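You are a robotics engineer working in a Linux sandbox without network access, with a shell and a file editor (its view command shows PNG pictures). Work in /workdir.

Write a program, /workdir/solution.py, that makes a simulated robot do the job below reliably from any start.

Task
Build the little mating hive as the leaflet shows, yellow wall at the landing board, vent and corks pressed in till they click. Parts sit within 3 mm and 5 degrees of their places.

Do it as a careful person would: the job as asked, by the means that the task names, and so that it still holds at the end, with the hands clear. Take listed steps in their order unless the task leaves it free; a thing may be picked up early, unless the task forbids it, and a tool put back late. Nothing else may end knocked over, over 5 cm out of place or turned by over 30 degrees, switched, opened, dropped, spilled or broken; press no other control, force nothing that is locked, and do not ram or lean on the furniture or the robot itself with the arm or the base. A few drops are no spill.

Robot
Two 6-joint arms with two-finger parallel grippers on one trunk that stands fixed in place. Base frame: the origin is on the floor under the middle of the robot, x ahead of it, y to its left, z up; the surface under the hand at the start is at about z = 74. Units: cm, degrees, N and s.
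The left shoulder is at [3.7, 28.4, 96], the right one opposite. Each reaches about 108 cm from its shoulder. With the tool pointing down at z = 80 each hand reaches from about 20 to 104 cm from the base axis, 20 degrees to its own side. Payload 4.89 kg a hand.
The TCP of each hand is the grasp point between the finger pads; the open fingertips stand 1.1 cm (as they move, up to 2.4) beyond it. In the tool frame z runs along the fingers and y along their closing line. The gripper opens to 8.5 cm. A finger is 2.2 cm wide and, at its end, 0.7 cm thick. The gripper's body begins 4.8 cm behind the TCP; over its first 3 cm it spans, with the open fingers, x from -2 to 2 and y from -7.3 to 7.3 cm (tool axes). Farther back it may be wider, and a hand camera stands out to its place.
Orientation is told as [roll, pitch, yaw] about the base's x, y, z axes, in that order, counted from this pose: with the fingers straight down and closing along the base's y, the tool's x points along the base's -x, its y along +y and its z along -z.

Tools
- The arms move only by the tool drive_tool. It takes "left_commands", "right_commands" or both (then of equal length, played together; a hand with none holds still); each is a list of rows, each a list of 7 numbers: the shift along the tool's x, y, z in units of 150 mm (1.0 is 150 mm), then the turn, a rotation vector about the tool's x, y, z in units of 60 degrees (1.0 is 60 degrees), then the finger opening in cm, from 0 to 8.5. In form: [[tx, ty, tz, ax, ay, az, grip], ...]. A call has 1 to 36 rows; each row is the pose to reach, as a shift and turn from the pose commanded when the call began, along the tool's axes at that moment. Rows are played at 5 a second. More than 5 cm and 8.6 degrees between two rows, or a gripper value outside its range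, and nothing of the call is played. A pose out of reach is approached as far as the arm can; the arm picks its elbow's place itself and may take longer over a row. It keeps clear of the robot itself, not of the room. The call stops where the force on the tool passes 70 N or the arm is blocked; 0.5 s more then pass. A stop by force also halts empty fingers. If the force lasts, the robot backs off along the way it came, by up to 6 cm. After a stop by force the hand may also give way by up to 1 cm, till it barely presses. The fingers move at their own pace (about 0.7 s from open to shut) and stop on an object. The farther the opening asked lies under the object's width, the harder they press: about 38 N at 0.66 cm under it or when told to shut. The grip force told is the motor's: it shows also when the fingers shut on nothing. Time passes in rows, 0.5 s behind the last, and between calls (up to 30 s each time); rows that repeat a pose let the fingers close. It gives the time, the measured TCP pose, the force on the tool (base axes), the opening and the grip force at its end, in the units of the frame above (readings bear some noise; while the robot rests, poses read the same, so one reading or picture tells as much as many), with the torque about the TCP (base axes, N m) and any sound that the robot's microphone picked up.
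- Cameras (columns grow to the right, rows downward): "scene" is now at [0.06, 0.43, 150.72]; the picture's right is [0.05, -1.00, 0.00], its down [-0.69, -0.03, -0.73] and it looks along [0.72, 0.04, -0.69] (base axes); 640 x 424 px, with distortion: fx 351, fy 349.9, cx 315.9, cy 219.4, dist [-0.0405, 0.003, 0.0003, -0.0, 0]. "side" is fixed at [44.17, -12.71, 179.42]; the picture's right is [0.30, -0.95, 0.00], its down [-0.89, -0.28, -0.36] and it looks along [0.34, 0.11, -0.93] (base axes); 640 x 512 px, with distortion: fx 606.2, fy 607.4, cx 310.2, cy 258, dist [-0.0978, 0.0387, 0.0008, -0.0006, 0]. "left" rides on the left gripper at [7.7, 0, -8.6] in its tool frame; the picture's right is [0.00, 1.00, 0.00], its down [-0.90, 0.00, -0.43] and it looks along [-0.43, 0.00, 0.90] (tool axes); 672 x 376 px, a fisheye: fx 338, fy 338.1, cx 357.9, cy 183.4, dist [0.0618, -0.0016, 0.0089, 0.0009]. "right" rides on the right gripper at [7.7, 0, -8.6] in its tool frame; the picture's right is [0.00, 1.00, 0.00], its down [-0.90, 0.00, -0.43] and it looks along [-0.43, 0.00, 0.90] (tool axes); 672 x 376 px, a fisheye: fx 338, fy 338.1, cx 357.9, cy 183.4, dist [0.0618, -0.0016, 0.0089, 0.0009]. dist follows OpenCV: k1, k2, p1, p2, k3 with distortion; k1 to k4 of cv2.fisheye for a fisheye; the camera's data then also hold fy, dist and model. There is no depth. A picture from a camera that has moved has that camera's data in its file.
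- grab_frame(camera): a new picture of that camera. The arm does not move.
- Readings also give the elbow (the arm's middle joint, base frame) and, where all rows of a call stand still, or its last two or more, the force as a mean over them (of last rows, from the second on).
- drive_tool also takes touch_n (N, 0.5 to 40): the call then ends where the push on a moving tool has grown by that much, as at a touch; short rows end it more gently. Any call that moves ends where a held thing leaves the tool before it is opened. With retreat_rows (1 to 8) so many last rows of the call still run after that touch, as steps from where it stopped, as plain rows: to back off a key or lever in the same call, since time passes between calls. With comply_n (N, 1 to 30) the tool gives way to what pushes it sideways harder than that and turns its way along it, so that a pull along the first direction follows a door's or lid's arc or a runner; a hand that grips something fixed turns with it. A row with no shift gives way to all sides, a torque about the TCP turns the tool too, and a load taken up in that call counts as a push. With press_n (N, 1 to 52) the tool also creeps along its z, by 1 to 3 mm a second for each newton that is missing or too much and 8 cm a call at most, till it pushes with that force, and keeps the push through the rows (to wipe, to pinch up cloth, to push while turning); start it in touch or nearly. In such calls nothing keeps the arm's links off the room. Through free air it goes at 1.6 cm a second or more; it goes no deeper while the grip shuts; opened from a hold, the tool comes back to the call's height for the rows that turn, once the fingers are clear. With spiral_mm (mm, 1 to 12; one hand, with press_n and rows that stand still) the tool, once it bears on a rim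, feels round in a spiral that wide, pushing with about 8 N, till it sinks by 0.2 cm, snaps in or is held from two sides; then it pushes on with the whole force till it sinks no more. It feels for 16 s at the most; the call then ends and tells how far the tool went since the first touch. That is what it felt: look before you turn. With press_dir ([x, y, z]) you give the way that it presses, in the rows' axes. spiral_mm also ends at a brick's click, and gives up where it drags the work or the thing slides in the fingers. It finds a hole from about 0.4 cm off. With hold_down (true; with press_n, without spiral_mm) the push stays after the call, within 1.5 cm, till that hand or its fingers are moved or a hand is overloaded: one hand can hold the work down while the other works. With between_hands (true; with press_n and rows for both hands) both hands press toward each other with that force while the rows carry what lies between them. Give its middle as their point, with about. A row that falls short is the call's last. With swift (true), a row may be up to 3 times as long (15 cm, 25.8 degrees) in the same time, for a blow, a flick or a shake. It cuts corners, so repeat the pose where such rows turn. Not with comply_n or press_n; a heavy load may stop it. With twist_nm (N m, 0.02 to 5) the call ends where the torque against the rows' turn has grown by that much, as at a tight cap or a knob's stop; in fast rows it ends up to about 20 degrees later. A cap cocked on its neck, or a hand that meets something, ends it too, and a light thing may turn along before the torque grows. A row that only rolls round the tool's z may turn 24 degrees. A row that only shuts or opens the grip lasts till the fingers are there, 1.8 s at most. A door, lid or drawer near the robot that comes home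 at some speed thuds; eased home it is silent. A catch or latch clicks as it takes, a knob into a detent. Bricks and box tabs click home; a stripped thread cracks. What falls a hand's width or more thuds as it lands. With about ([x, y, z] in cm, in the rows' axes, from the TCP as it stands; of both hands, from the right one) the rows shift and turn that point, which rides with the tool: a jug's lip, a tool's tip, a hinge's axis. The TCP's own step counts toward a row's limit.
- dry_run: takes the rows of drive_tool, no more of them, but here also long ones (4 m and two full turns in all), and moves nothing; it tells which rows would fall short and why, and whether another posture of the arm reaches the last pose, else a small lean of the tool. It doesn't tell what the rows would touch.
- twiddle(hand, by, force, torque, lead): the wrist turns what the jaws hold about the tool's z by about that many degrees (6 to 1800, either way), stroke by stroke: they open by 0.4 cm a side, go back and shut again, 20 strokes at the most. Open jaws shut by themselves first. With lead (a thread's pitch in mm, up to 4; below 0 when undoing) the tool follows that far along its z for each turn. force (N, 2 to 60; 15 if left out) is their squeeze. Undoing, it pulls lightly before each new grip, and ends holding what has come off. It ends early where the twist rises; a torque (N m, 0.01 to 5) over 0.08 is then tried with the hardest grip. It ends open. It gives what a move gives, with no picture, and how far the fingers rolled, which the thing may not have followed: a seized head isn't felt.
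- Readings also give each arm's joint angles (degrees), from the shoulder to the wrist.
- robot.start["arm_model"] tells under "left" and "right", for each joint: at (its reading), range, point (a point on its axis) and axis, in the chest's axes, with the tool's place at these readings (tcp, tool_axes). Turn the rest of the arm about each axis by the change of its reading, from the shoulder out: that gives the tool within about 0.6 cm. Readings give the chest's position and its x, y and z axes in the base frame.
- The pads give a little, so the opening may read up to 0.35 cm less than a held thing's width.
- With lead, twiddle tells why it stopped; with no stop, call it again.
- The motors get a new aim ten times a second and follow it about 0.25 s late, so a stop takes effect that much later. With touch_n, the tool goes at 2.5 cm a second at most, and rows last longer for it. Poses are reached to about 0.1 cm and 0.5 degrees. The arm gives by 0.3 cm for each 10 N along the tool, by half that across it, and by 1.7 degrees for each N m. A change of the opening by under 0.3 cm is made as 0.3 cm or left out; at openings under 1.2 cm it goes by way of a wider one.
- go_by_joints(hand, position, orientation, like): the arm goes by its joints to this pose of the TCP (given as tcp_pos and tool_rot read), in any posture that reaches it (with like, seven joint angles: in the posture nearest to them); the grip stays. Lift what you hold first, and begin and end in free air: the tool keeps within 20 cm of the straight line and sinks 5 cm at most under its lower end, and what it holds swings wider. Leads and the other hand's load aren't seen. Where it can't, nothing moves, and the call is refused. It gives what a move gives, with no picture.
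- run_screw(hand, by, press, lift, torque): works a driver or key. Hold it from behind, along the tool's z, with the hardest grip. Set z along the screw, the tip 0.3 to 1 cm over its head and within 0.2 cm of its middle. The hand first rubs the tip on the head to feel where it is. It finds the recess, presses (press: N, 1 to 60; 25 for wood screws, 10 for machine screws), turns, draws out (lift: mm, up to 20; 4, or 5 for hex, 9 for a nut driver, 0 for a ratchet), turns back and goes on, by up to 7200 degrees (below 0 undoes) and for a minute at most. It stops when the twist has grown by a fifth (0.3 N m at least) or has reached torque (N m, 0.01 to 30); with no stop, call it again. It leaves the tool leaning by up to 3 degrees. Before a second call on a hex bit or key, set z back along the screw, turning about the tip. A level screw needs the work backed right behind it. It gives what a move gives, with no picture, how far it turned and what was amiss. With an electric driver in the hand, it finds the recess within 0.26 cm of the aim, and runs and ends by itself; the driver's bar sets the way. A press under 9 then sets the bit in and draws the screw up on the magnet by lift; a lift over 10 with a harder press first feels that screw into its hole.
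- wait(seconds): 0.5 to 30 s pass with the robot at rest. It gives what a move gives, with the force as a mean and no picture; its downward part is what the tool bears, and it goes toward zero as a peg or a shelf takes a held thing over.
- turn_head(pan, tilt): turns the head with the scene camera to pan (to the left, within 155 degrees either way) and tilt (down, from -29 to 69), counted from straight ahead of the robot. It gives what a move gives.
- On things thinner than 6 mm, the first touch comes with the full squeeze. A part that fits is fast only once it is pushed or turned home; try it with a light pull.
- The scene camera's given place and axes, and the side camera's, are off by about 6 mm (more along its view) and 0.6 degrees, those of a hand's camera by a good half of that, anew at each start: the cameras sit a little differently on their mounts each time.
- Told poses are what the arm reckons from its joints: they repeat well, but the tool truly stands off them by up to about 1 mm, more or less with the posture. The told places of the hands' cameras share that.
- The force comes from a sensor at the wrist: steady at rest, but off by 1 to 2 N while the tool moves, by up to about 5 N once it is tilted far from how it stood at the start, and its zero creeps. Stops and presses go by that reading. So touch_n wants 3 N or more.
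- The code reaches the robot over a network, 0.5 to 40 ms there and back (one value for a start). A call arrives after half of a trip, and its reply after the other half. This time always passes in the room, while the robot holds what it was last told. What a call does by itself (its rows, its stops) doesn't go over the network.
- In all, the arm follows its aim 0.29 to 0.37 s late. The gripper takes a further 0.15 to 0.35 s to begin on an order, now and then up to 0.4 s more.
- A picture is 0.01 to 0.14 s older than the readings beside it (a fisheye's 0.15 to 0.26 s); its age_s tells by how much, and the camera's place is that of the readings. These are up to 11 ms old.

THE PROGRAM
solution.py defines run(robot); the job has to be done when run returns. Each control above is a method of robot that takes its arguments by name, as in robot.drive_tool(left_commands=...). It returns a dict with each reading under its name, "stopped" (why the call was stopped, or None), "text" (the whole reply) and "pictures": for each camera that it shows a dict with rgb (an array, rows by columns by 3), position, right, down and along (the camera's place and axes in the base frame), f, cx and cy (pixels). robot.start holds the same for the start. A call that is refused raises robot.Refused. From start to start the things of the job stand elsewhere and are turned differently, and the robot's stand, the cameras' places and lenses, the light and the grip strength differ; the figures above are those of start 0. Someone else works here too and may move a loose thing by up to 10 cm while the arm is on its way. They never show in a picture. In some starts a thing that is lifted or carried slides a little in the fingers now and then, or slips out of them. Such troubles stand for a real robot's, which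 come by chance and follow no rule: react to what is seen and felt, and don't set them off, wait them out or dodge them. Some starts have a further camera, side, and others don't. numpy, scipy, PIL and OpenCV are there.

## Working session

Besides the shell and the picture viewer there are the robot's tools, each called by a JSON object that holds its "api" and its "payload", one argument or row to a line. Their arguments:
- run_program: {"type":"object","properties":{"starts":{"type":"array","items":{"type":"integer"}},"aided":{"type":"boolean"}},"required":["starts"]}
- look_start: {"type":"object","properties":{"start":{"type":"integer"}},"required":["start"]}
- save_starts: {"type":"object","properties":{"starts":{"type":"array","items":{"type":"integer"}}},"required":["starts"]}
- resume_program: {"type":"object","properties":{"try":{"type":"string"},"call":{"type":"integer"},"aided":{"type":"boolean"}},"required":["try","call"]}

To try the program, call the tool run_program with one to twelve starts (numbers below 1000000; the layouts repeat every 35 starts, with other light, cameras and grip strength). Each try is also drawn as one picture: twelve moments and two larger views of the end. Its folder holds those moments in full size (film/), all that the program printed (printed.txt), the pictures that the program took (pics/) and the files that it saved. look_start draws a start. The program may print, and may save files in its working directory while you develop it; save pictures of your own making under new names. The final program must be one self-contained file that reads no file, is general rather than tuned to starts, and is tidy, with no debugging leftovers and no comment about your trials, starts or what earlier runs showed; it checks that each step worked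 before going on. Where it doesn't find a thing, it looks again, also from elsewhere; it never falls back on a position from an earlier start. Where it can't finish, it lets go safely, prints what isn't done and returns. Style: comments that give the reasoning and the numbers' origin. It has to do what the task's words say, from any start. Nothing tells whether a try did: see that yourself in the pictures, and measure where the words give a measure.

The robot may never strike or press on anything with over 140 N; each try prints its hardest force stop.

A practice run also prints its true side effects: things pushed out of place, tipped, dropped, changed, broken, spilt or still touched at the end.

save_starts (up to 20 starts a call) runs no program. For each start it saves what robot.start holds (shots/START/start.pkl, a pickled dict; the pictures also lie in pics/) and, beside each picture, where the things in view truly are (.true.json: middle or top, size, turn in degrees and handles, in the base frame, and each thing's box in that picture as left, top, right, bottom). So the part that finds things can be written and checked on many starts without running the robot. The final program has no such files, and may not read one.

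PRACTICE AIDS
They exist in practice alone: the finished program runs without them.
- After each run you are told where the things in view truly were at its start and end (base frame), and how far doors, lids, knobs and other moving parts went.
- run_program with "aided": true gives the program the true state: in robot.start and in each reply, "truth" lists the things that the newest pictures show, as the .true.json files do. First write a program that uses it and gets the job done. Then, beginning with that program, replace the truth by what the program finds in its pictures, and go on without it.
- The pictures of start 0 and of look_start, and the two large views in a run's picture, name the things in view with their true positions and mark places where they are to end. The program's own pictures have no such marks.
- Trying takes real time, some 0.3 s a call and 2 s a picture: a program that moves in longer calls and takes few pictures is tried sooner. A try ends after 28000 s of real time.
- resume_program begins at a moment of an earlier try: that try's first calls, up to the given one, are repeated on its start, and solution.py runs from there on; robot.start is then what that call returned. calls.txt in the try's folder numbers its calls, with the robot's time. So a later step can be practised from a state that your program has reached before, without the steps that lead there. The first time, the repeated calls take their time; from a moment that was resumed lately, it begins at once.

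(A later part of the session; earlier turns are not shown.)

```bash
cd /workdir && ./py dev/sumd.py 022
```

```text
== 022_start122 840 END t=2867
   g g DROP@54 [s0.68 e3.0 34/33] [s0.71 e0.1 34/33] P@73 g
   104 vent: g DROP@111 [s0.69 e0.1 0/0] [s0.56 e0.1 0/0] g ok
   211 white wall: g DROP@219 [s0.78 e0.1 103/102] [s0.56 e0.1 103/102] [s0.69 e0.1 0/0] [s0.69 e0.1 0/0] P@248 g ok
   296 yellow wall: g DROP@303 [s0.67 e0.2 90/90] [s0.62 e0.2 90/90] [s0.34 e7.0 90/90] P@322 g ok
   436 excluder: g DROP@443 [s0.43 e0.2 79/80] [s0.44 e0.3 79/79] [s0.33 e2.9 79/97] [s0.38 e1.1 79/100] [s0.47 e83.6 79/90] [s0.50 e85.5 79/74] [s0.39 e7.8 79/164] [s0.34 e8.4 79/169] [s0.39 e89.2 79/108] [s0.21 e96.1 79/159] [s0.31 e3.2 79/79] [s0.39 e1.1 79/79] <536 cannot get hold of the fallen excluder> <554 cannot get hold of the fallen excluder> **SKIPPED**
   585 frame: g DROP@592 [s0.54 e1.3 15/0] [s0.54 e1.3 15/0] [s0.33 e4.0 15/90] ok
   602 frame: g DROP@608 [s0.73 e0.1 0/0] [s0.73 e0.1 0/0] [s0.39 e3.4 0/78] g ok
   693 crown board: g DROP@700 [s0.79 e0.1 0/0] [s0.79 e0.1 0/0] [s0.32 e58.0 0/0] [s0.33 e85.8 93/55] [s0.18 e85.3 93/105] [s0.74 e104.6 93/48] [s0.49 e103.4 93/90] [s0.46 e95.6 93/130] [s0.40 e95.6 93/130] [s0.37 e84.8 93/80] [s0.30 e84.8 93/91] [s0.43 e74.1 93/45] [s0.24 e86.2 93/88] P@782 <784 the cork is not where it should be> [s0.39 e95.2 93/0] [s0.34 e95.2 93/0] [s0.42 e93.4 93/70] [s0.43 e93.7 93/84] [s0.67 e103.3 93/68] [s0.52 e103.2 93/90] [s0.51 e84.5 93/79] [s0.54 e74.9 93/65] <821 cannot get hold of the fallen cork> <839 cannot get hold of the fallen cork> **SKIPPED**
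== 022_start123 356 END t=1209
   g DROP@39 [s0.71 e0.1 90/90] [s0.58 e0.1 90/90] P@61 g g DROP@100 [s0.81 e0.1 34/34] [s0.80 e0.1 34/34] [s0.73 e0.1 5/175] [s0.75 e0.1 5/176] [s0.33 e4.1 5/108] P@133 P@149 <163 cannot set the white wall down> <170 the part slipped out of the right hand> [s0.68 e0.1 90/90] [s0.74 e0.1 90/90] [s0.40 e3.3 90/88] P@191 g
   244 end wall: g <251 the part slipped out of the right hand> [s0.85 e0.0 0/0] [s0.85 e0.0 0/0] g ok
   317 white wall: g <325 the part slipped out of the right hand> [s0.83 e0.2 0/0] [s0.83 e0.2 0/0] [s0.56 e3.3 0/0] g <340 the part slipped out of the right hand> [s0.78 e0.1 0/0] [s0.78 e0.1 0/0] g <355 the part slipped out of the right hand> **SKIPPED**
== 022_start124 865 END t=2752
   g DROP@39 [s0.72 e0.1 90/90] [s0.76 e0.1 90/90] [s0.63 e3.0 90/90] P@78 g
   160 end wall: g DROP@167 [s0.83 e0.0 0/0] [s0.83 e0.0 0/0] [s0.43 e6.9 0/86] g ok
   203 white wall: g DROP@210 [s0.79 e0.2 93/94] [s0.70 e0.2 93/94] P@231 g ok
   312 gate: g DROP@319 [s0.58 ?] [s0.44 ?] [s0.31 e21.0 180/111] [s0.39 e20.6 180/121] [s0.88 e46.6 180/18] [s0.59 e46.9 180/91] [s0.53 e32.8 180/89] [s0.33 e20.9 180/94] [s0.44 e53.0 180/80] P@378 [s0.75 e0.0 90/90] [s0.63 e0.1 90/90] P@412 g ok
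   563 frame: g DROP@570 [s0.70 e0.2 39/39] [s0.77 e0.1 39/39] P@592 g ok
   733 cork: g DROP@740 [s0.69 e22.4 0/95] [s0.57 e22.4 0/95] P@760 [s0.59 e14.6 0/0] [s0.63 e14.6 0/0] g ok
   813 cork: g <828  stopped in row 3 (left hand): it sank and bears again, or is held fro> ok
== 022_start125 718 END t=1908
   142 white wall: g DROP@149 [s0.78 e0.1 90/90] [s0.72 e0.1 90/90] [s0.40 e26.4 90/89] P@169 g ok
   219 yellow wall: g DROP@226 [s0.43 e0.7 32/149] [s0.62 e0.2 32/31] P@245 g ok
   585 cork: g DROP@592 [s0.56 e54.0 0/180] [s0.54 ?] P@612 [s0.58 e59.5 0/90] [s0.59 e59.5 0/90] P@646 g ok
== 022_start126 347 END t=1456
   g DROP@40 [s0.41 e1.8 90/122] [s0.40 e0.1 90/89] [s0.37 e10.2 90/114] [s0.60 e0.1 90/90] [s0.68 e0.1 0/0] [s0.58 e0.1 0/0] P@93 <109 the feeder is not where it should be> [s0.74 e0.1 0/0] [s0.74 e0.1 0/0] g
   184 end wall: g DROP@191 [s0.81 e0.1 0/0] [s0.81 e0.1 0/0] g ok
   230 white wall: g DROP@237 [s0.68 e0.1 88/89] [s0.58 e0.1 88/89] [s0.51 e24.1 88/94] [s0.45 e71.1 88/137] [s0.33 e71.6 88/126] [s0.35 e75.3 0/91] [s0.14 e76.2 0/90] [s0.42 e34.2 0/134] [s0.25 e25.9 0/90] [s0.35 e75.7 0/92] [s0.14 e73.6 0/90] [s0.31 e59.6 0/122] [s0.17 e67.8 0/67] <346 cannot find the frame> **SKIPPED**
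== 022_start127 477 END t=1420
   g g <62 cannot set the floor down> g
   93 vent: g DROP@101 [s0.62 e0.2 69/68] [s0.54 e0.2 69/69] P@122 g <148 the part slipped out of the right hand> [s0.70 e0.1 0/0] [s0.56 e0.1 0/0] g ok
   275 yellow wall: g <282 the part slipped out of the right hand> [s0.77 e0.1 0/0] [s0.77 e0.1 0/0] g ok
   314 gate: g DROP@322 [s0.51 e0.1 90/90] [s0.50 e0.1 90/90] P@344 <376 cannot set the gate down> <400 cannot set the gate down> <424 cannot set the gate down> **SKIPPED**
```

```bash
cd /workdir && sed -n '/^ *9[0-9] PLAN/,/^2[0-1][0-9] STEP/p' runs/022_start123/log.txt | grep -v slid | cut -c1-230 | head -60; echo ......; sed -n '/^317 STEP/,$p' runs/022_start123/log.txt | cut -c1-220
```

```text
 94 PLAN floor (84.13 14.08 74.00 y-90.8) left grip [-10.47  -5.67  13.75] tilt 0 drop 0 cost 0.1
 96   sight#96 floor  sup 0.80 hits 660 [ 0.03  0.09  0.    0.    0.   -0.05] TRUE-est [ 0.07 -0.12  0.  ] yaw -0.1 tilt 0 (est 0.0) z [74.0, 87.8]
100 INDUCED DROP floor due 19.0
102    TROUBLE the part slipped out of the left hand
111   guess floor [83.74  7.35 86.19] up [0.   0.56 0.83] sup 0.81 hits 2855 TRUE-est [ 0.08 -0.04  0.04] yaw -0.2 tilt 34 (est 34.3) z [73.9, 98.4]
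121   guess floor [83.7   7.35 86.19] up [0.   0.56 0.83] sup 0.80 hits 2252 TRUE-est [0.08 0.   0.04] yaw -0.2 tilt 34 (est 34.3) z [73.9, 98.4]
121   sight#121 yellow wall  sup 0.65 hits 287 + [-0.05 -0.07  0.    0.    0.    0.46] TRUE-est [0.03 0.11 0.  ] yaw -0.4 tilt 0 (est 0.0) z [74.5, 84.1]
121   sight#121 frame  sup 0.67 hits 408 + [ 0.06  0.    0.    0.    0.   -0.06] TRUE-est [-0.03 -0.05 -0.  ] yaw 0.1 tilt 0 (est 0.0) z [75.8, 84.2]
121   sight#121 white wall  sup 0.41 hits 113 + [-0.32  0.62  0.    0.    0.   -0.06] TRUE-est [ 0.09 -0.27  0.  ] yaw 0.1 tilt 5 (est 0.0) z [74.5, 84.1]
121   sight#121 end wall  sup 0.80 hits 393 + [ 0.01  0.04  0.    0.    0.   -0.13] TRUE-est [0.02 0.03 0.  ] yaw 0.1 tilt 0 (est 0.0) z [74.5, 84.1]
121   sight#121 end wall  sup 0.74 hits 347 + [-0.03  0.01  0.    0.    0.    0.11] TRUE-est [0.01 0.04 0.  ] yaw -0.0 tilt 0 (est 0.0) z [74.5, 84.1]
121   sight#121 gate  sup 0.70 hits 164 + [-0.01  0.01  0.    0.    0.   -0.1 ] TRUE-est [0.09 0.01 0.  ] yaw 0.0 tilt 0 (est 0.0) z [74.4, 80.0]
121   sight#121 cork  sup 0.73 hits 149 + [-0.02  0.01 -0.    0.    0.    0.  ] TRUE-est [-0.  -0.1  0. ] yaw -27.0 tilt 0 (est 0.0) z [74.0, 76.0]
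126   guess white wall [84.45 -1.3  79.37] up [ 0.01  0.08 -1.  ] sup 0.73 hits 77 TRUE-est [ 0.05 -0.11  0.06] yaw -0.3 tilt 5 (est 175.3) z [74.5, 84.1]
132   guess white wall [84.42 -1.41 79.2 ] up [-0.    0.06 -1.  ] sup 0.75 hits 118 TRUE-est [ 0.02  0.01 -0.1 ] yaw -0.1 tilt 5 (est 176.5) z [74.5, 84.1]
132   guess white wall [82.81 -5.15 79.34] up [ 0.07 -0.95 -0.31] sup 0.33 hits 53 TRUE-est [ 1.6  -1.52 -3.42] yaw -0.7 tilt 5 (est 108.2) z [74.5, 84.1]
132   sight#132 yellow wall  sup 0.58 hits 165 + [ 0.11  0.03  0.    0.    0.   -0.33] TRUE-est [-0.08  0.07  0.  ] yaw -0.1 tilt 0 (est 0.0) z [74.5, 84.1]
132   sight#132 frame  sup 0.63 hits 142 + [-0.1   0.04  0.    0.    0.    0.05] TRUE-est [ 0.07 -0.09 -0.  ] yaw 0.0 tilt 0 (est 0.0) z [75.8, 84.2]
132   sight#132 frame  sup 0.65 hits 119 + [-0.01  0.01  0.    0.    0.   -0.04] TRUE-est [ 0.02 -0.08 -0.  ] yaw 0.1 tilt 0 (est 0.0) z [75.8, 84.2]
132   sight#132 end wall  sup 0.78 hits 184 + [ 0.07 -0.02  0.    0.    0.   -0.07] TRUE-est [-0.05  0.05  0.  ] yaw 0.2 tilt 0 (est 0.0) z [74.5, 84.1]
132   sight#132 end wall  sup 0.74 hits 204 + [ 0.09 -0.01 -0.    0.    0.    0.04] TRUE-est [-0.08  0.05  0.  ] yaw -0.0 tilt 0 (est 0.0) z [74.5, 84.1]
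132   sight#132 gate  sup 0.70 hits 109 + [-0.01 -0.01  0.    0.    0.    0.44] TRUE-est [0.09 0.02 0.  ] yaw -0.4 tilt 0 (est 0.0) z [74.4, 80.0]
132   sight#132 floor  sup 0.80 hits 1406 + [-0.    0.01  0.    0.01 -0.    0.01] TRUE-est [ 0.08 -0.01  0.04] yaw -0.2 tilt 34 (est 34.3) z [73.9, 98.4]
133 PLAN floor (85.20 3.36 80.32 y-89.8) left grip [-10.47  -4.05  10.11] PINCH w2.2 along [ 0.   -0.42 -0.91] close [-1. -0.  0.]; world along [-0.42 -0.51 -0.75] drop 0 cost 5.2
135   sight#135 floor  sup 0.77 hits 368 [ 0.04  0.11 -0.03 -0.02  0.   -0.03] TRUE-est [ 0.03 -0.12  0.07] yaw -0.1 tilt 34 (est 34.3) z [73.9, 98.4]
139    stand [85.  16.5 74. ] [0. 0. 1.]
143   sight#143 floor held sup 0.60 hits 597 + [ 0.03 -0.1  -0.39 -0.96  0.16 -0.22] TRUE-est [-0.05 -0.1   0.09] yaw 0.5 tilt 1 (est 1.0) z [79.1, 93.4]
148   sight#148 floor  sup 0.85 hits 422 [-0.11  0.02  0.    0.    0.    0.48] TRUE-est [-0.08 -0.15  0.  ] yaw -0.4 tilt 0 (est 0.0) z [74.0, 87.8]
149 PLAN white wall (84.43 -1.69 83.99 y-179.9) right grip [0.66 0.   0.61] PINCH w1.0 along [0. 0. 1.] close [0. 1. 0.]; world along [-0.    0.06 -1.  ] drop 0 cost 23.7
151   sight#151 white wall  sup 0.77 hits 105 [-0.02 -0.04 -0.   -0.   -0.01  0.09] TRUE-est [ 0.04  0.05 -0.1 ] yaw -0.0 tilt 5 (est 176.5) z [74.5, 84.1]
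155    stand [ 65.84 -45.    79.23] [ 0.87 -0.   -0.5 ]
159   sight#159 white wall held sup 0.56 hits 146 + [-0.01 -0.04 -0.15 -0.04 -0.04 -0.06] TRUE-est [0.   0.06 0.22] yaw 0.0 tilt 60 (est 120.0) z [80.8, 86.6]
162    touched -0.84
163    TROUBLE cannot set the white wall down
164    stand [ 64.34 -45.    79.23] [ 0.87 -0.   -0.5 ]
168   sight#168 white wall held sup 0.56 hits 145 + [ 0.03 -0.02 -0.12  0.05  0.08 -0.  ] TRUE-est [0.04 0.05 0.17] yaw -0.2 tilt 60 (est 119.8) z [80.6, 86.3]
170    STOP stopped in row 5 (right hand): the held thing left the tool; the commanded pose is now the measured one
170    TROUBLE the part slipped out of the right hand
181   guess white wall [ 75.32 -44.8   74.5 ] up [-0.99 -0.14 -0.  ] sup 0.68 hits 716 TRUE-est [-0.1   0.    0.04] yaw 0.0 tilt 90 (est 90.0) z [74.0, 75.0]
191   guess white wall [ 75.37 -44.82  74.5 ] up [-0.99 -0.14 -0.  ] sup 0.74 hits 665 TRUE-est [-0.07  0.    0.08] yaw 0.0 tilt 90 (est 90.0) z [74.0, 75.0]
191   guess white wall [ 75.04 -41.63  74.19] up [-0.99 -0.13  0.04] sup 0.40 hits 426 TRUE-est [-3.28 -0.29  0.19] yaw 0.3 tilt 90 (est 87.9) z [74.0, 75.0]
191   sight#191 feeder  sup 0.71 hits 558 + [ 0.03  0.03  0.    0.    0.   -0.08] TRUE-est [-0.15 -0.06  0.  ] yaw -0.0 tilt 0 (est 0.0) z [74.0, 83.4]
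191 PLAN white wall (80.12 -44.16 74.50 y98.0) right grip [-6.28 -1.26 10.06] PINCH w7.1 along [ 0.    1.   -0.09] close [1. 0. 0.]; world along [ 0.09  0.01 -1.  ] drop 0 cost 7.7
193   sight#193 white wall  sup 0.70 hits 181 [-0.01 -0.   -0.06  0.   -0.07 -0.  ] TRUE-est [-0.05  0.    0.14] yaw -0.0 tilt 90 (est 90.0) z [74.0, 75.0]
197    stand [ 74.5 -49.5  74. ] [0. 0. 1.]
202   sight#202 white wall held sup 0.57 hits 238 + [-0.01 -0.19  0.02 -0.5  -0.01  0.12] TRUE-est [-0.08  0.26  0.03] yaw -0.3 tilt 0 (est 0.6) z [79.5, 89.1]
207   sight#207 white wall  sup 0.63 hits 158 [ 0.05  0.06  0.    0.    0.   -0.02] TRUE-est [-0.06  0.05  0.  ] yaw 0.1 tilt 0 (est 0.0) z [74.0, 83.6]
207 SITE (66.00 -29.50 74.00 y-90.0) []
208 PLAN floor (85.06 16.55 74.00 y0.4) left grip [-10.47  -5.67  13.75] tilt 0 drop 0 cost 0.2
211   sight#211 floor  sup 0.78 hits 650 [-0.03  0.02  0.    0.    0.   -0.03] TRUE-est [-0.04 -0.17  0.  ] yaw -0.4 tilt 0 (est 0.0) z [74.0, 87.8]
219   sight#219 floor held sup 0.29 hits 387 + [-0.05 -0.09 -0.02 -0.52 -0.15  0.16] TRUE-est [-0.01 -0.48 -0.4 ] yaw 0.0 tilt 3 (est 0.5) z [78.5, 93.5]
224   sight#224 floor  sup 0.86 hits 737 [-0.07  0.    0.    0.    0.    0.04] TRUE-est [ 0.1  -0.05  0.  ] yaw -0.1 tilt 0 (est 0.0) z [74.0, 87.8]
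224 STEP 0 vent t=869
225 PLAN vent (66.88 19.57 74.00 y-0.2) right grip [0.   0.   3.42] tilt 0 drop 0 cost 0.1
227   sight#227 vent  sup 0.56 hits 62 [ 0.02 -0.11 -0.    0.    0.   -0.  ] TRUE-est [-0.   -0.07  0.  ] yaw -18.8 tilt 0 (est 0.0) z [74.0, 76.0]
236   sight#236 floor  sup 0.88 hits 456 [ 0.02  0.02 -0.    0.    0.    0.14] TRUE-est [ 0.07 -0.07  0.  ] yaw -0.3 tilt 0 (est 0.0) z [74.0, 87.8]
236    agree [array([ 0.06, -0.07,  0.17, -0.11,  0.06, -0.13])] 0.75
236   sight#236 vent held sup 0.57 hits 61 + [-0.03 -0.02  0.06 -0.01  0.17 -0.  ] TRUE-est [-0.01 -0.05 -0.1 ] yaw -19.3 tilt 0 (est 0.3) z [79.8, 81.8]
238    lowered 0.09
239    SOUND ['heard: snap']
......
317 STEP 3 white wall t=1099
318 PLAN white wall (74.56 -49.45 74.00 y-0.1) right grip [0.63 0.   9.03] tilt 15 drop 0 cost 1.1
320   sight#320 white wall  sup 0.82 hits 124 [-0.04  0.12  0.    0.    0.    0.03] TRUE-est [-0.01 -0.07  0.  ] yaw 0.1 tilt 0 (est 0.0) z [74.0, 83.6]
325    SOUND ['heard: thud']
325    STOP stopped in row 6 (right hand): the held thing left the tool; the commanded pose is now the measured one
325    TROUBLE the part slipped out of the right hand
333   guess white wall [ 74.1  -49.48  78.8 ] up [0. 0. 1.] sup 0.83 hits 797 TRUE-est [-0.1  -0.12  0.  ] yaw 0.1 tilt 0 (est 0.0) z [74.0, 83.6]
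333   guess white wall [ 74.1  -49.48  78.8 ] up [0. 0. 1.] sup 0.83 hits 797 TRUE-est [-0.1  -0.12  0.  ] yaw 0.1 tilt 0 (est 0.0) z [74.0, 83.6]
333   guess white wall [ 77.26 -49.55  78.8 ] up [-0. -0.  1.] sup 0.56 hits 553 TRUE-est [-3.26 -0.11  0.  ] yaw 0.1 tilt 0 (est 0.0) z [74.0, 83.6]
333   sight#333 feeder  sup 0.73 hits 603 + [ 0.03  0.01 -0.    0.    0.    0.06] TRUE-est [-0.18 -0.07  0.  ] yaw -0.1 tilt 0 (est 0.0) z [74.0, 83.4]
333 PLAN white wall (74.10 -49.48 74.00 y-1.1) right grip [0.63 0.   9.03] tilt 15 drop 0 cost 1.1
335   sight#335 white wall  sup 0.83 hits 127 [-0.03 -0.02 -0.    0.    0.    0.02] TRUE-est [-0.07 -0.1   0.  ] yaw 0.0 tilt 0 (est 0.0) z [74.0, 83.6]
340    SOUND ['heard: thud']
340    STOP stopped in row 8 (right hand): the held thing left the tool; the commanded pose is now the measured one
340    TROUBLE the part slipped out of the right hand
348   guess white wall [ 74.31 -49.42  78.8 ] up [0. 0. 1.] sup 0.78 hits 687 TRUE-est [-0.01 -0.08  0.  ] yaw 0.2 tilt 0 (est 0.0) z [74.0, 83.6]
348   guess white wall [ 74.31 -49.42  78.8 ] up [0. 0. 1.] sup 0.78 hits 687 TRUE-est [-0.01 -0.08  0.  ] yaw 0.2 tilt 0 (est 0.0) z [74.0, 83.6]
348   sight#348 feeder  sup 0.71 hits 587 + [-0.03 -0.    0.    0.    0.   -0.  ] TRUE-est [-0.15 -0.07  0.  ] yaw -0.1 tilt 0 (est 0.0) z [74.0, 83.4]
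348   sight#348 floor  sup 0.74 hits 2016 + [-0.07 -0.03 -0.   -0.    0.    0.02] TRUE-est [ 0.13 -0.03 -0.  ] yaw -0.1 tilt 0 (est 0.0) z [74.0, 87.8]
348 PLAN white wall (74.31 -49.42 74.00 y-1.2) right grip [0.63 0.   9.03] tilt 15 drop 0 cost 1.2
350   sight#350 white wall  sup 0.82 hits 126 [-0.03 -0.04 -0.    0.    0.   -0.  ] TRUE-est [ 0.02 -0.04  0.  ] yaw 0.2 tilt 0 (est 0.0) z [74.0, 83.6]
355    STOP stopped in row 6 (right hand): the held thing left the tool; the commanded pose is now the measured one
355    TROUBLE the part slipped out of the right hand
355 NOTE SKIPPED white wall
356 END t=1209
```

```bash
cd /workdir && sed -n '1,/^ 93 STEP/p' runs/022_start127/log.txt | cut -c1-250 | tail -32; echo ......; sed -n '/^344 PLAN/,/^400/p' runs/022_start127/log.txt | cut -c1-250
```

```text
 32 SURVEY [array([-0.09,  0.42, -0.16, -0.26,  0.32,  0.35]), array([-0.01, -0.13,  0.42, -0.17,  0.31, -0.08])] ['roof 0.76', 'floo 0.68', 'crow 0.72', 'feed 0.71', 'yell 0.69', 'excl 0.65', 'fram 0.67', 'fram 0.66', 'fram 0.63', 'fram 0.67', 'whit
 32 SITE (71.00 -32.50 74.00 y-90.0) ['feeder']
 32 PLAN feeder (69.55 -24.35 74.00 y162.9) right grip [ 0.    0.   10.63] tilt 0 drop 0 cost 0.0
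 34   sight#34 feeder  sup 0.74 hits 135 [-0.1  -0.    0.    0.    0.    0.06] TRUE-est [ 0.16 -0.03 -0.  ] yaw -0.0 tilt 0 (est 0.0) z [74.0, 83.4]
 43   sight#43 feeder held sup 0.63 hits 194 + [ 0.02  0.08  0.04  0.11  0.14 -0.  ] TRUE-est [ 0.09 -0.08 -0.01] yaw 0.0 tilt 0 (est 0.4) z [79.5, 88.9]
 43    slid 0.63 [ 0.01  0.08  0.04  0.13  0.15 -0.01] TRUE-est [ 0.09 -0.08 -0.01] yaw 0.0 tilt 0 (est 0.4) z [79.5, 88.9]
 48   sight#48 feeder  sup 0.73 hits 132 [ 0.02 -0.08 -0.    0.    0.   -0.01] TRUE-est [ 0.1  -0.08  0.  ] yaw 0.0 tilt 0 (est 0.0) z [74.0, 83.4]
 49 PLAN floor (89.66 8.37 74.00 y-146.4) right grip [10.47 -5.67 13.75] tilt 0 drop 0 cost 0.6
 51   sight#51 floor  sup 0.84 hits 665 [-0.02  0.13  0.    0.    0.    0.03] TRUE-est [ 0.06 -0.14  0.  ] yaw 0.4 tilt 0 (est 0.0) z [74.0, 87.8]
 59   sight#59 floor held sup 0.69 hits 1044 + [ 0.12 -0.25 -0.25 -0.51 -0.55  0.1 ] TRUE-est [-0.01 -0.02 -0.01] yaw -0.1 tilt 1 (est 0.6) z [79.2, 93.3]
 59    slid 0.69 [ 0.12 -0.25 -0.25 -0.51 -0.54  0.1 ] TRUE-est [-0.01 -0.02 -0.01] yaw -0.1 tilt 1 (est 0.6) z [79.2, 93.3]
 62    TROUBLE cannot set the floor down
 67   sight#67 floor held sup 0.22 hits 291 + [-0.13 -0.26 -0.15 -1.44  0.27 -0.05] TRUE-est [ 0.11 -1.05 -0.88] yaw 0.5 tilt 13 (est 1.8) z [76.9, 94.0]
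 67    slid 0.57 [ -0.08  -2.58  -1.11 -11.8    0.12  -0.28] TRUE-est [ 0.07 -0.01 -0.02] yaw 0.7 tilt 13 (est 12.1) z [76.9, 94.0]
 68    stand [85.  10.5 74. ] [0. 0. 1.]
 72   sight#72 floor held sup 0.72 hits 1041 + [ 0.08 -0.05 -0.15 -0.86 -0.22  0.34] TRUE-est [-0.03 -0.09  0.08] yaw -0.1 tilt 1 (est 0.8) z [79.3, 93.5]
 72    slid 0.71 [ 0.08 -0.05 -0.15 -0.87 -0.21  0.34] TRUE-est [-0.03 -0.09  0.08] yaw -0.1 tilt 1 (est 0.8) z [79.3, 93.5]
 77   sight#77 floor  sup 0.77 hits 691 [ 0.04 -0.05 -0.    0.    0.    0.13] TRUE-est [-0.02 -0.13  0.  ] yaw -0.3 tilt 0 (est 0.0) z [74.0, 87.8]
 77 SITE (71.00 -32.50 74.00 y-90.0) []
 78 PLAN floor (85.03 10.49 74.00 y-89.7) right grip [10.47 -5.67 13.75] tilt 0 drop 0 cost 0.0
 80   sight#80 floor  sup 0.74 hits 585 [-0.01  0.04  0.    0.    0.   -0.04] TRUE-est [-0.01 -0.17  0.  ] yaw -0.2 tilt 0 (est 0.0) z [74.0, 87.8]
 88   sight#88 floor held sup 0.67 hits 1002 + [ 0.12 -0.14 -0.16 -0.37 -0.5   0.04] TRUE-est [-0.01 -0.02  0.03] yaw -0.1 tilt 1 (est 0.7) z [79.1, 93.3]
 88    slid 0.67 [ 0.12 -0.14 -0.16 -0.37 -0.5   0.04] TRUE-est [-0.01 -0.02  0.03] yaw -0.1 tilt 1 (est 0.7) z [79.1, 93.3]
 93   sight#93 floor  sup 0.78 hits 630 [-0.01 -0.06  0.    0.    0.    0.12] TRUE-est [-0.04 -0.06  0.  ] yaw -0.3 tilt 0 (est 0.0) z [74.0, 87.8]
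 93 STEP 0 vent t=399
......
344 PLAN gate (68.26 -15.13 76.70 y-149.6) left grip [2.08 0.   3.43] PINCH w0.4 along [-1.    0.    0.09] close [0. 1. 0.]; world along [-0.   -0.09 -1.  ] drop 0 cost 20.4
346   sight#346 gate  sup 0.74 hits 60 [ 0.   -0.09 -0.21  0.08  0.   -0.  ] TRUE-est [0.   0.14 0.09] yaw -30.4 tilt 90 (est 90.0) z [74.0, 79.4]
351    stand [74.5  6.2 76.2] [ 0.  1. -0.]
357   sight#357 gate held sup 0.35 hits 73 + [-0.21 -0.05 -0.03  0.06  0.16  0.02] TRUE-est [0.03 0.03 0.14] yaw 2.7 tilt 89 (est 89.9) z [79.4, 83.9]
357    slid 0.39 [-0.26 -0.07  0.    0.02 -0.28  0.08] TRUE-est [0.1  0.06 0.11] yaw 3.4 tilt 89 (est 90.3) z [79.4, 83.9]
357    slid 0.35 [-0.25 -0.05 -0.08  0.31  4.58  0.68] TRUE-est [-0.16  0.04  0.18] yaw -4.3 tilt 89 (est 86.7) z [79.4, 83.9]
376    TROUBLE cannot set the gate down
377    stand [74.5  6.2 76.2] [ 0.  1. -0.]
381   sight#381 gate held sup 0.35 hits 79 + [-0.07 -0.04  0.11 -0.05  0.16  0.02] TRUE-est [0.04 0.08 0.15] yaw 2.3 tilt 89 (est 89.7) z [79.6, 84.1]
381    slid 0.32 [-0.15 -0.04  0.2  -0.11  1.4   0.04] TRUE-est [0.05 0.07 0.07] yaw 0.4 tilt 89 (est 88.7) z [79.6, 84.1]
381    slid 0.37 [-0.25 -0.09  0.22 -0.62  3.12  0.46] TRUE-est [0.07 0.1  0.05] yaw -2.3 tilt 89 (est 87.0) z [79.6, 84.1]
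400    TROUBLE cannot set the gate down
```

```bash
cd /workdir && cat dev/rep.py; ./py dev/rep.py 022_start123 321 326; ./py dev/rep.py 022_start123 336 341;  ./py dev/rep.py 022_start123 351 356; ./py dev/rep.py 022_start123 248 252; ./py dev/rep.py 022_start127 56 64
```

```text
import sys,re
run,a,b=sys.argv[1],int(sys.argv[2]),int(sys.argv[3]); side=sys.argv[4] if len(sys.argv)>4 else None
for l in open(f'/workdir/runs/{run}/replies.txt'):
    m=re.match(r'(\d+) ',l)
    if not m or not a<=int(m[1])<=b: continue
    s=side or ('left' if 'left' in l.split('time_s')[0] else 'right')
    g=lambda k:(re.search(k+r': (\[[^\]]*\]|[\d.]+)',l) or [0,''])[1]
    print(l.split(' time_s')[0].strip().replace('drive_tool ','').replace('_commands','')[:60],g('time_s'),g(s+'_tcp_pos'),g(s+'_tool_rot'),'F',g(s+'_contact_force'),g(s+'_mean force'),'T',g(s+'_wrist_torque'),g(s+'_finger_gap'),g(s+'_grasp_force'),l.split('head pan')[-1].split('|',1)[-1].strip()[:150] if 'head pan' in l else '')
321 {'right': 3} 930.5 [75.13, -49.28, 88.1] [-0.1, 15.0, 0.1] F [0.0, 0.5, -1.0] [0.08, 0.55, -0.92] T [-0.06, 0.0, -0.02] 2.97 0.1 , tilt: [11.5, 43.2]
322 {'right': 12, 'touch_n': 4} 933.5 [75.12, -49.29, 83.09] [-0.1, 15.0, 0.1] F [-0.3, 0.7, -0.8]  T [-0.08, -0.06, -0.01] 2.97 0.0 , tilt: [11.5, 43.2]
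323 {'right': 1} 935.0 [75.11, -49.29, 83.1] [-0.1, 15.0, 0.1] F [0.1, 0.7, -0.8] [-0.18, 0.6, -0.65] T [-0.07, -0.01, 0.0] 0.99 42.1 , tilt: [11.5, 43.2]
324 {'right': 6} 936.8 [75.12, -49.29, 86.88] [-0.1, 15.0, 0.1] F [0.1, 0.9, -1.6] [-0.12, 0.94, -1.48] T [-0.11, -0.01, -0.02] 0.99 41.8 , tilt: [11.5, 43.2]
325 {'right': 25} 938.4 [75.13, -49.28, 103.06] [-0.1, 14.9, 0.1] F [0.2, 0.7, -0.7]  T [-0.08, 0.01, -0.04] 0.0 33.5 heard: thud | stopped in row 6 (right hand): the held thing left the tool; the commanded pose is now the measured one
326 {'right': 14} 941.9 [52.97, -49.28, 108.05] [-0.2, -5.2, 0.1] F [0.2, -0.6, -0.2] [-0.15, -0.57, -0.34] T [0.12, 0.0, -0.03] 8.49 0.1 , tilt: [11.5, 43.2]
336 {'right': 3} 972.0 [74.75, -49.55, 88.02] [0.2, 15.1, -1.0] F [0.0, 1.0, -1.1] [-0.07, 0.85, -1.01] T [-0.12, 0.0, -0.01] 2.97 0.1 , tilt: [11.5, 43.2]
337 {'right': 12, 'touch_n': 4} 975.0 [74.75, -49.53, 83.04] [0.2, 15.1, -1.0] F [0.2, 0.7, -0.8]  T [-0.07, 0.01, -0.01] 2.97 0.1 , tilt: [11.5, 43.2]
338 {'right': 1} 976.4 [74.75, -49.53, 83.05] [0.2, 15.1, -1.0] F [0.1, 0.8, -0.9] [0.15, 0.89, -0.66] T [-0.08, 0.01, -0.01] 0.99 42.1 , tilt: [11.5, 43.2]
339 {'right': 6} 978.2 [74.7, -49.53, 86.82] [0.2, 15.1, -1.0] F [0.2, 0.8, -2.1] [-0.17, 0.76, -2.09] T [-0.1, 0.04, -0.02] 0.99 41.6 , tilt: [11.5, 43.2]
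340 {'right': 25} 980.3 [74.24, -47.08, 102.97] [0.0, 14.8, -12.4] F [0.1, 0.4, -1.2]  T [-0.02, 0.02, -0.03] 0.0 33.3 heard: thud | stopped in row 8 (right hand): the held thing left the tool; the commanded pose is now the measured one
341 {'right': 14} 983.8 [52.15, -46.89, 108.08] [0.0, -5.1, -0.1] F [0.3, 0.0, 0.0] [-0.17, -0.3, -0.21] T [0.02, 0.01, -0.02] 8.52 0.0 , tilt: [11.5, 43.2]
351 {'right': 3} 1013.6 [74.96, -49.42, 88.0] [0.1, 15.1, -1.1] F [0.0, 0.4, -1.0] [0.06, 0.42, -0.95] T [-0.04, 0.0, -0.02] 3.0 0.0 , tilt: [11.5, 43.2]
352 {'right': 12, 'touch_n': 4} 1016.7 [74.91, -49.44, 82.97] [0.1, 15.1, -1.1] F [0.1, 0.5, -1.0]  T [-0.07, 0.01, -0.03] 3.0 0.1 , tilt: [11.5, 43.2]
353 {'right': 1} 1018.1 [74.9, -49.43, 82.98] [0.1, 15.2, -1.1] F [-0.3, 0.3, -0.9] [0.12, 0.43, -0.81] T [-0.02, -0.05, -0.03] 0.99 41.2 , tilt: [11.5, 43.2]
354 {'right': 6} 1019.9 [74.88, -49.42, 86.82] [0.1, 15.1, -1.1] F [0.1, 0.7, -1.9] [0.06, 0.65, -1.89] T [-0.07, 0.01, -0.04] 0.99 42.0 , tilt: [11.5, 43.2]
355 {'right': 25} 1021.5 [74.88, -49.41, 102.92] [0.0, 15.0, -1.1] F [0.3, 1.1, -1.0]  T [-0.11, 0.07, -0.02] 0.0 33.9 stopped in row 6 (right hand): the held thing left the tool; the commanded pose is now the measured one
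356 {'right': 18} 1025.7 [38.0, -53.92, 108.0] [0.0, 0.0, -0.2] F [0.6, -0.3, -0.4] [-0.21, -0.45, -0.46] T [0.09, 0.04, -0.04] 0.0 33.5 , tilt: [11.5, 43.2]
248 {'right': 3} 765.3 [77.82, -9.91, 88.34] [0.2, -0.1, -0.2] F [-0.1, -0.2, 0.1] [-0.13, -0.28, -0.09] T [0.04, -0.05, -0.03] 3.03 0.0 , tilt: [11.5, 43.2]
249 {'right': 12, 'touch_n': 4} 768.4 [77.84, -9.97, 83.37] [0.2, -0.1, -0.2] F [0.0, -0.4, -0.1]  T [0.09, -0.03, -0.01] 3.03 0.1 , tilt: [11.5, 43.2]
250 {'right': 1} 769.6 [77.84, -9.96, 83.37] [0.2, -0.1, -0.2] F [-0.3, -0.1, 0.0] [0.0, -0.36, -0.12] T [0.08, -0.09, 0.0] 0.99 42.0 , tilt: [11.5, 43.2]
251 {'right': 6} 771.1 [77.86, -9.96, 87.16] [0.2, -0.1, -0.2] F [-0.1, -0.3, -0.5] [-0.23, -0.43, -0.64] T [0.07, -0.07, -0.04] 0.0 30.8 stopped in row 6 (right hand): the held thing left the tool; the commanded pose is now the measured one
252 {'right': 18} 775.4 [56.29, -9.94, 108.11] [-0.2, -4.9, -0.2] F [-0.4, -0.6, 0.0] [-0.4, -0.69, -0.31] T [0.12, -0.09, -0.03] 8.52 0.0 , tilt: [11.5, 43.2]
56 {'right': 28} 165.6 [65.31, -43.03, 93.28] [0.0, -0.2, 0.0] F [0.0, -0.1, -2.8] [0.11, 0.14, -3.03] T [-0.33, 0.17, 0.0] 2.24 45.3 , tilt: [1.6, 35.2]
57 {'left': 29} 172.1 [58.46, -21.62, 97.09] [0.0, -30.0, -45.1] F [-0.5, -0.4, 0.3] [-0.47, -0.81, -0.01] T [0.05, -0.07, 0.06] 8.53 0.0 , tilt: [1.6, 35.2]
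58 grab_frame {'camera': 'right'} taken    F   T    
59 grab_frame {'camera': 'left'} taken    F   T    
60 {'right': 4} 173.9 [65.42, -42.97, 90.83] [0.4, -0.4, 0.0] F [-0.3, 0.1, -2.5] [-0.13, 0.09, -2.87] T [-0.34, 0.09, 0.01] 2.24 45.5 , tilt: [1.6, 35.2]
61 {'right': 19, 'touch_n': 3} 176.2 [65.4, -42.97, 88.68] [0.5, -0.5, 0.0] F [-0.3, 0.1, -1.8]  T [-0.32, 0.03, 0.02] 2.24 45.7 stopped in row 9 (right hand): the force on the tool changed by as much as was asked; the commanded pose now lies on the row's line, as far along as t
62 {'right': 6} 178.0 [65.39, -43.01, 91.65] [0.4, -0.5, 0.0] F [-0.3, -0.1, -3.1] [-0.42, 0.29, -2.95] T [-0.31, 0.08, -0.01] 2.24 45.5 , tilt: [1.6, 35.2]
63 {'left': 29} 184.5 [37.96, 53.98, 108.01] [-0.1, 0.0, -0.2] F [0.3, 0.2, -0.1] [0.04, 0.45, -0.03] T [-0.02, 0.04, 0.0] 8.53 0.0 , tilt: [1.6, 35.2]
64 {'right': 27} 191.6 [77.99, 7.09, 93.34] [0.5, -0.2, -56.5] F [0.1, 0.0, -2.7] [-0.27, 0.25, -3.02] T [-0.08, 0.29, 0.01] 2.24 46.0 , tilt: [1.6, 35.2]
```

```bash
cd /workdir && sed -n '/^312 STEP/,/^41[0-9] PLAN/p' runs/022_start124/log.txt | grep -v -e slid | cut -c1-200; echo ....; sed -n '/^700 INDUCED/,$p' runs/022_start122/log.txt | grep -e guess -e PLAN -e TROUBLE| cut -c1-150
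```

```text
312 STEP 5 gate t=1264
313 PLAN gate (65.19 10.92 74.40 y-89.9) right grip [-0.   -1.51  5.65] tilt -17 drop 2.3 cost 0.7
315   sight#315 gate  sup 0.60 hits 72 [-0.06  0.02  0.    0.    0.    0.21] TRUE-est [-0.02 -0.01  0.  ] yaw -0.3 tilt 0 (est 0.0) z [74.4, 80.0]
319 INDUCED DROP gate due 10.0
320    SOUND ['heard: thud']
321    TROUBLE the part slipped out of the right hand
330   guess gate [65.15 21.37 76.8 ] up [-0. -0. -1.] sup 0.58 hits 392 TRUE-est [-0.03 -0.05 -0.  ] yaw 0.9 tilt 180 (est nan) z [74.0, 79.6]
340   guess gate [65.17 21.28 76.8 ] up [ 0.  0. -1.] sup 0.44 hits 319 TRUE-est [-0.12 -0.04  0.  ] yaw 0.7 tilt 180 (est nan) z [74.0, 79.6]
340   guess gate [68.6   1.42 82.12] up [-0.92 -0.11 -0.37] sup 0.31 hits 150 TRUE-est [19.53  7.04  2.86] yaw -8.5 tilt 180 (est 111.4) z [74.0, 79.6]
350   guess gate [68.9   1.16 76.71] up [ 0.14 -0.84 -0.52] sup 0.39 hits 125 TRUE-est [  6.21   8.52 -17.67] yaw 11.1 tilt 180 (est 121.1) z [74.0, 79.6]
367   guess gate [84.89 63.6  77.09] up [-0.03 -0.31  0.95] sup 0.88 hits 105 TRUE-est [-18.37 -40.67  13.3 ] yaw 2.8 tilt 180 (est 18.0) z [74.0, 79.6]
378   guess gate [84.81 64.04 77.39] up [-1.    0.02 -0.01] sup 0.59 hits 86 TRUE-est [-16.04  39.82  18.97] yaw 3.7 tilt 180 (est 90.8) z [74.0, 79.6]
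378   guess gate [ 65.48 -11.38  77.79] up [1.   0.   0.01] sup 0.53 hits 226 TRUE-est [21.08 25.12 -0.27] yaw 2.0 tilt 180 (est 89.2) z [74.0, 79.6]
378   guess gate [68.72  1.4  81.54] up [-1.    0.   -0.07] sup 0.33 hits 261 TRUE-est [-19.14   7.3    3.9 ] yaw 3.9 tilt 180 (est 94.3) z [74.0, 79.6]
378   guess gate [ 62.63 -31.52  78.33] up [0.98 0.14 0.17] sup 0.44 hits 59 TRUE-est [19.84 48.19  9.64] yaw 18.8 tilt 180 (est 80.4) z [74.0, 79.6]
378   sight#378 feeder  sup 0.70 hits 1051 + [-1.76 -0.02 -0.    0.    0.   -0.14] TRUE-est [0.05 0.04 0.  ] yaw -0.3 tilt 0 (est 0.0) z [74.0, 83.4]
378 PLAN gate (65.17 21.28 79.60 y-89.7) left grip [0.   2.   1.41] PINCH w5.4 along [ 0.   -0.94  0.34] close [-1.  0.  0.]; world along [ 0.94  0.   -0.34] drop 0 cost 21.6
380   sight#380 gate  sup 0.81 hits 131 [-0.07 -0.08  0.   -0.    0.   -1.63] TRUE-est [-0.05  0.05  0.  ] yaw -0.9 tilt 180 (est nan) z [74.0, 79.6]
384    stand [69.8 24.  74.2] [-1.  0.  0.]
388   sight#388 gate held sup 0.54 hits 143 + [-0.02  0.07 -0.06 -0.04  0.08  0.11] TRUE-est [-0.   -0.    0.05] yaw 0.6 tilt 90 (est 90.1) z [79.6, 80.1]
401   guess gate [67.02 23.97 74.2 ] up [-1.  0. -0.] sup 0.75 hits 569 TRUE-est [ 0.03 -0.    0.02] yaw 0.0 tilt 90 (est 90.0) z [74.0, 74.4]
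411   guess gate [66.97 23.91 74.2 ] up [-1.  0. -0.] sup 0.63 hits 478 TRUE-est [ 0.09 -0.   -0.03] yaw 0.1 tilt 90 (est 90.0) z [74.0, 74.4]
411   sight#411 cork  sup 0.76 hits 270 + [-0.03 -0.01 -0.    0.    0.   -0.  ] TRUE-est [-10.2    3.09   0.  ] yaw 2.5 tilt 0 (est 0.0) z [74.0, 76.0]
411   sight#411 cork  sup 0.57 hits 176 + [-0.03 -0.04 -0.    0.    0.   -0.  ] TRUE-est [-0.05  0.03  0.  ] yaw 4.6 tilt 0 (est 0.0) z [74.0, 76.0]
412 PLAN gate (69.77 23.90 74.20 y89.9) right grip [ 0.   -2.1   3.98] PINCH w5.4 along [ 0.    0.71 -0.71] close [-1. -0. -0.]; world along [ 0.71 -0.   -0.71] drop 0 cost 6.0
....
702    TROUBLE the part slipped out of the left hand
710   guess crown board [76.03 23.52 75.1 ] up [-0.  0.  1.] sup 0.79 hits 1133 TRUE-est [ 0.07  0.11 -0.  ] yaw -0.3 tilt 0 (est 0.0) z [74.0, 76.2]
710   guess crown board [76.03 23.52 75.1 ] up [-0.  0.  1.] sup 0.79 hits 1133 TRUE-est [ 0.07  0.11 -0.  ] yaw -0.3 tilt 0 (est 0.0) z [74.0, 76.2]
710   guess crown board [ 65.87 -32.56  86.3 ] up [-0.  0.  1.] sup 0.32 hits 24 TRUE-est [-56.04   9.69 -11.2 ] yaw 18.5 tilt 0 (est 0.0) z [74.0, 76
718   guess cork [75.58 26.32 76.35] up [0.77 0.26 0.58] sup 0.33 hits 44 TRUE-est [-58.37  14.59 -61.22] yaw -38.7 tilt 93 (est 54.6) z [-0.6, 3.6]
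728   guess cork [75.   26.54 75.65] up [ 0.92  0.3  -0.25] sup 0.18 hits 43 TRUE-est [ 58.55 -61.97  -1.7 ] yaw -16.6 tilt 93 (est 104.6) z [-0.6, 3.
745   guess cork [78.59 55.25 78.31] up [0.09 0.74 0.67] sup 0.74 hits 92 TRUE-est [   7.59    6.62 -104.08] yaw -21.8 tilt 93 (est 47.8) z [-0.6, 3.6
756   guess cork [75.25 55.37 77.11] up [-0.1  -0.99  0.  ] sup 0.49 hits 25 TRUE-est [ -1.98 -75.61  70.53] yaw 39.8 tilt 93 (est 90.0) z [-0.6, 3.6]
756   guess cork [100.56 -63.42  76.09] up [ 0.08 -0.77 -0.64] sup 0.46 hits 204 TRUE-est [ 29.08 -90.74   7.37] yaw 3.6 tilt 93 (est 129.6) z [-0.6, 
760   guess cork [100.56 -63.45  76.09] up [ 0.08 -0.77 -0.64] sup 0.40 hits 255 TRUE-est [ 29.06 -90.77   7.36] yaw 3.6 tilt 93 (est 129.6) z [-0.6, 
760   guess cork [75.94 22.3  77.27] up [0.93 0.32 0.17] sup 0.37 hits 135 TRUE-est [ 44.41 -63.9  -33.82] yaw 30.2 tilt 93 (est 80.4) z [-0.6, 3.6]
771   guess cork [75.15 25.54 75.63] up [-0.92 -0.38 -0.03] sup 0.30 hits 21 TRUE-est [46.23 66.34 25.5 ] yaw 14.0 tilt 93 (est 91.4) z [-0.6, 3.6]
771   guess cork [ 67.73 -22.24  75.16] up [-0.58 -0.4   0.7 ] sup 0.43 hits 44 TRUE-est [ 50.67   2.53 -53.98] yaw 14.8 tilt 93 (est 45.3) z [-0.6, 3
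782   guess cork [ 66.48 -22.6   87.31] up [-0.12 -0.99  0.04] sup 0.24 hits 47 TRUE-est [-78.94 -32.61 -11.52] yaw 35.2 tilt 93 (est 87.6) z [-0.6, 3
782 PLAN cork (100.49 -62.68 76.73 y-119.6) right grip [1.53 0.   0.82] PINCH w3.0 along [-0.98  0.    0.17] close [0. 1. 0.]; world along [ 0.36  0.4
784    TROUBLE the cork is not where it should be
788   guess cork [101.55 -63.57  75.  ] up [0. 0. 1.] sup 0.39 hits 39 TRUE-est [-40.91  44.5  -73.5 ] yaw 40.7 tilt 93 (est 0.0) z [-0.6, 3.6]
790   guess cork [101.56 -63.57  75.  ] up [0. 0. 1.] sup 0.34 hits 64 TRUE-est [-40.93  44.5  -73.5 ] yaw 40.7 tilt 93 (est 0.0) z [-0.6, 3.6]
808   guess cork [101.62 -59.92  75.08] up [-0.46  0.82  0.35] sup 0.42 hits 178 TRUE-est [72.77 51.64 27.71] yaw -26.7 tilt 93 (est 69.6) z [-0.6, 3.
810   guess cork [101.47 -60.48  75.19] up [-0.19  0.98  0.1 ] sup 0.43 hits 222 TRUE-est [63.68 52.57 44.37] yaw 8.8 tilt 93 (est 84.4) z [-0.6, 3.6]
810   guess cork [75.79 55.25 76.96] up [0.08 0.93 0.37] sup 0.67 hits 51 TRUE-est [ 44.1    5.23 -93.24] yaw 45.0 tilt 93 (est 68.4) z [-0.6, 3.6]
821   guess cork [78.81 54.98 76.62] up [0.13 0.99 0.  ] sup 0.52 hits 17 TRUE-est [-75.12  -3.23 -70.66] yaw 10.6 tilt 93 (est 90.0) z [-0.6, 3.6]
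821   guess cork [75.03 26.38 74.85] up [0.92 0.33 0.19] sup 0.51 hits 88 TRUE-est [-75.89   8.97 -36.04] yaw -12.6 tilt 93 (est 78.9) z [-0.6, 3.6]
821   guess cork [ 69.37 -22.07  75.95] up [-0.08 -0.9   0.42] sup 0.54 hits 23 TRUE-est [ 27.73 -58.52 -37.62] yaw -37.9 tilt 93 (est 65.3) z [-0.6, 
821    TROUBLE cannot get hold of the fallen cork
839    TROUBLE cannot get hold of the fallen cork
```

```bash
cd /workdir && sed -n '/^237 INDUCED/,$p' runs/022_start126/log.txt | cut -c1-190; ls runs/022_start126 | tr '\n' ' '
```

```text
237 INDUCED DROP white wall due 28.8
238    SOUND ['heard: thud']
239    TROUBLE the part slipped out of the right hand
265   guess white wall [ 86.54 -18.99  81.73] up [ 1.   -0.01  0.02] sup 0.68 hits 966 TRUE-est [-0.09 -0.04  0.06] yaw -0.5 tilt 88 (est 88.7) z [74.7, 88.6]
275   guess white wall [ 86.58 -18.96  81.73] up [ 1.   -0.    0.02] sup 0.58 hits 353 TRUE-est [-0.06 -0.02  0.02] yaw -0.8 tilt 88 (est 88.7) z [74.7, 88.6]
275   guess white wall [ 67.96 -32.72  75.3 ] up [ 1.   -0.   -0.06] sup 0.51 hits 308 TRUE-est [-13.94  -7.51  18.13] yaw -1.7 tilt 88 (est 93.6) z [74.7, 88.6]
275   guess white wall [83.21 52.09 82.05] up [-0.    0.68 -0.73] sup 0.45 hits 189 TRUE-est [  3.31  52.36 -47.96] yaw -2.1 tilt 88 (est 137.2) z [74.7, 88.6]
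275   guess white wall [78.38 52.27 81.77] up [ 0.6   0.54 -0.59] sup 0.33 hits 164 TRUE-est [ 35.11  52.87 -33.23] yaw 24.6 tilt 88 (est 126.4) z [74.7, 88.6]
275   sight#275 floor  sup 0.78 hits 3800 + [ 0.02 -0.06 -0.    0.   -0.    0.02] TRUE-est [-0.04  0.03  0.  ] yaw 0.3 tilt 0 (est 0.0) z [74.0, 87.8]
275   sight#275 yellow wall  sup 0.73 hits 1753 + [ 0.02 -0.05  0.    0.    0.   -0.15] TRUE-est [ 0.01 -0.07  0.  ] yaw -0.1 tilt 0 (est 0.0) z [74.5, 84.1]
275   sight#275 excluder  sup 0.65 hits 681 + [-0.02 -0.03  0.    0.    0.    0.09] TRUE-est [ 0.07 -0.06 -0.05] yaw -0.0 tilt 1 (est 0.0) z [74.7, 84.2]
275   sight#275 frame  sup 0.46 hits 225 + [-0.    0.08  0.    0.    0.    0.51] TRUE-est [-0.01 -0.13  0.  ] yaw 0.6 tilt 0 (est 0.0) z [75.8, 84.2]
275   sight#275 frame  sup 0.33 hits 95 + [ 0.09  0.78  0.    0.    0.   -4.89] TRUE-est [-0.13  0.75  0.  ] yaw 8.0 tilt 0 (est 0.0) z [75.8, 84.2]
275   sight#275 frame  sup 0.61 hits 599 + [-0.02 -0.01  0.    0.    0.    0.01] TRUE-est [ 0.02 -0.05  0.  ] yaw 0.0 tilt 0 (est 0.0) z [75.8, 84.2]
275   sight#275 frame  sup 0.61 hits 648 + [-0.01  0.02  0.    0.    0.   -0.14] TRUE-est [ 0.02 -0.07  0.  ] yaw 0.2 tilt 0 (est 0.0) z [75.8, 84.2]
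301   guess frame [78.55 51.38 82.3 ] up [ 1.    0.01 -0.02] sup 0.35 hits 231 TRUE-est [48.31 57.18  8.01] yaw 1.6 tilt 0 (est 91.0) z [75.8, 84.2]
312   guess frame [83.05 52.74 80.97] up [1. 0. 0.] sup 0.14 hits 91 TRUE-est [ 67.8  -34.67   3.9 ] yaw 2.9 tilt 0 (est 89.8) z [75.8, 84.2]
312   guess frame [ 58.32 -51.14  81.2 ] up [ 0.03  0.72 -0.69] sup 0.42 hits 158 TRUE-est [11.06 28.59 15.1 ] yaw -2.7 tilt 0 (est 133.8) z [75.8, 84.2]
324   guess frame [ 62.24 -39.79  77.36] up [-1.    0.    0.01] sup 0.25 hits 100 TRUE-est [  7.72   0.75 -24.74] yaw 0.3 tilt 0 (est 89.7) z [75.8, 84.2]
324   guess frame [75.33 51.32 82.37] up [ 1.    0.03 -0.03] sup 0.35 hits 197 TRUE-est [-48.67 -57.1    9.81] yaw -0.6 tilt 0 (est 91.9) z [75.8, 84.2]
335   guess frame [83.1  50.01 77.28] up [ 1.  0. -0.] sup 0.14 hits 54 TRUE-est [73.43 -2.72  3.6 ] yaw 2.8 tilt 0 (est 90.0) z [75.8, 84.2]
335   guess frame [58.43 28.88 80.86] up [ 0.03  0.85 -0.53] sup 0.31 hits 151 TRUE-est [ 29.73 -28.6  -43.  ] yaw -1.4 tilt 0 (est 122.1) z [75.8, 84.2]
346   guess frame [70.53 42.41 79.63] up [-0.38  0.84  0.39] sup 0.17 hits 45 TRUE-est [ 24.43  15.73 -61.3 ] yaw -35.4 tilt 0 (est 66.9) z [75.8, 84.2]
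346    TROUBLE cannot find the frame
346 NOTE SKIPPED white wall
347 END t=1456
calls.txt ck136.pkl ck155.pkl ck184.pkl ck230.pkl close062.pkl close073.pkl close091.pkl close275.pkl close312.pkl close324.pkl close335.pkl close346.pkl film film.png log.txt pics printed.txt replies.txt solution.py surveyed.pkl v035_feeder.pkl v073_cork.pkl v073_gate.pkl v073_vent.pkl v073_white_wall.pkl v091_cork.pkl v091_end_wall.pkl v091_feeder.pkl v091_gate.pkl v091_white_wall.pkl v091_yellow_wall.pkl v095_feeder.pkl v104_feeder.pkl v109_feeder.pkl v118_cork.pkl v118_gate.pkl v118_vent.pkl v122_floor.pkl v131_floor.pkl v136_floor.pkl v139_vent.pkl v147_floor.pkl v147_vent.pkl v155_floor.pkl v158_end_wall.pkl v166_end_wall.pkl v166_floor.pkl v184_end_wall.pkl v184_floor.pkl v187_end_wall.pkl v201_excluder.pkl v201_floor.pkl v201_frame.pkl v201_gate.pkl v201_white_wall.pkl v201_yellow_wall.pkl v203_end_wall.pkl v212_end_wall.pkl v212_floor.pkl v230_end_wall.pkl v230_floor.pkl v233_white_wall.pkl v275_excluder.pkl v275_floor.pkl v275_frame.pkl v275_yellow_wall.pkl views051.pkl views081.pkl views118.pkl views201.pkl views247.pkl views265.pkl views283.pkl views301.pkl 
```

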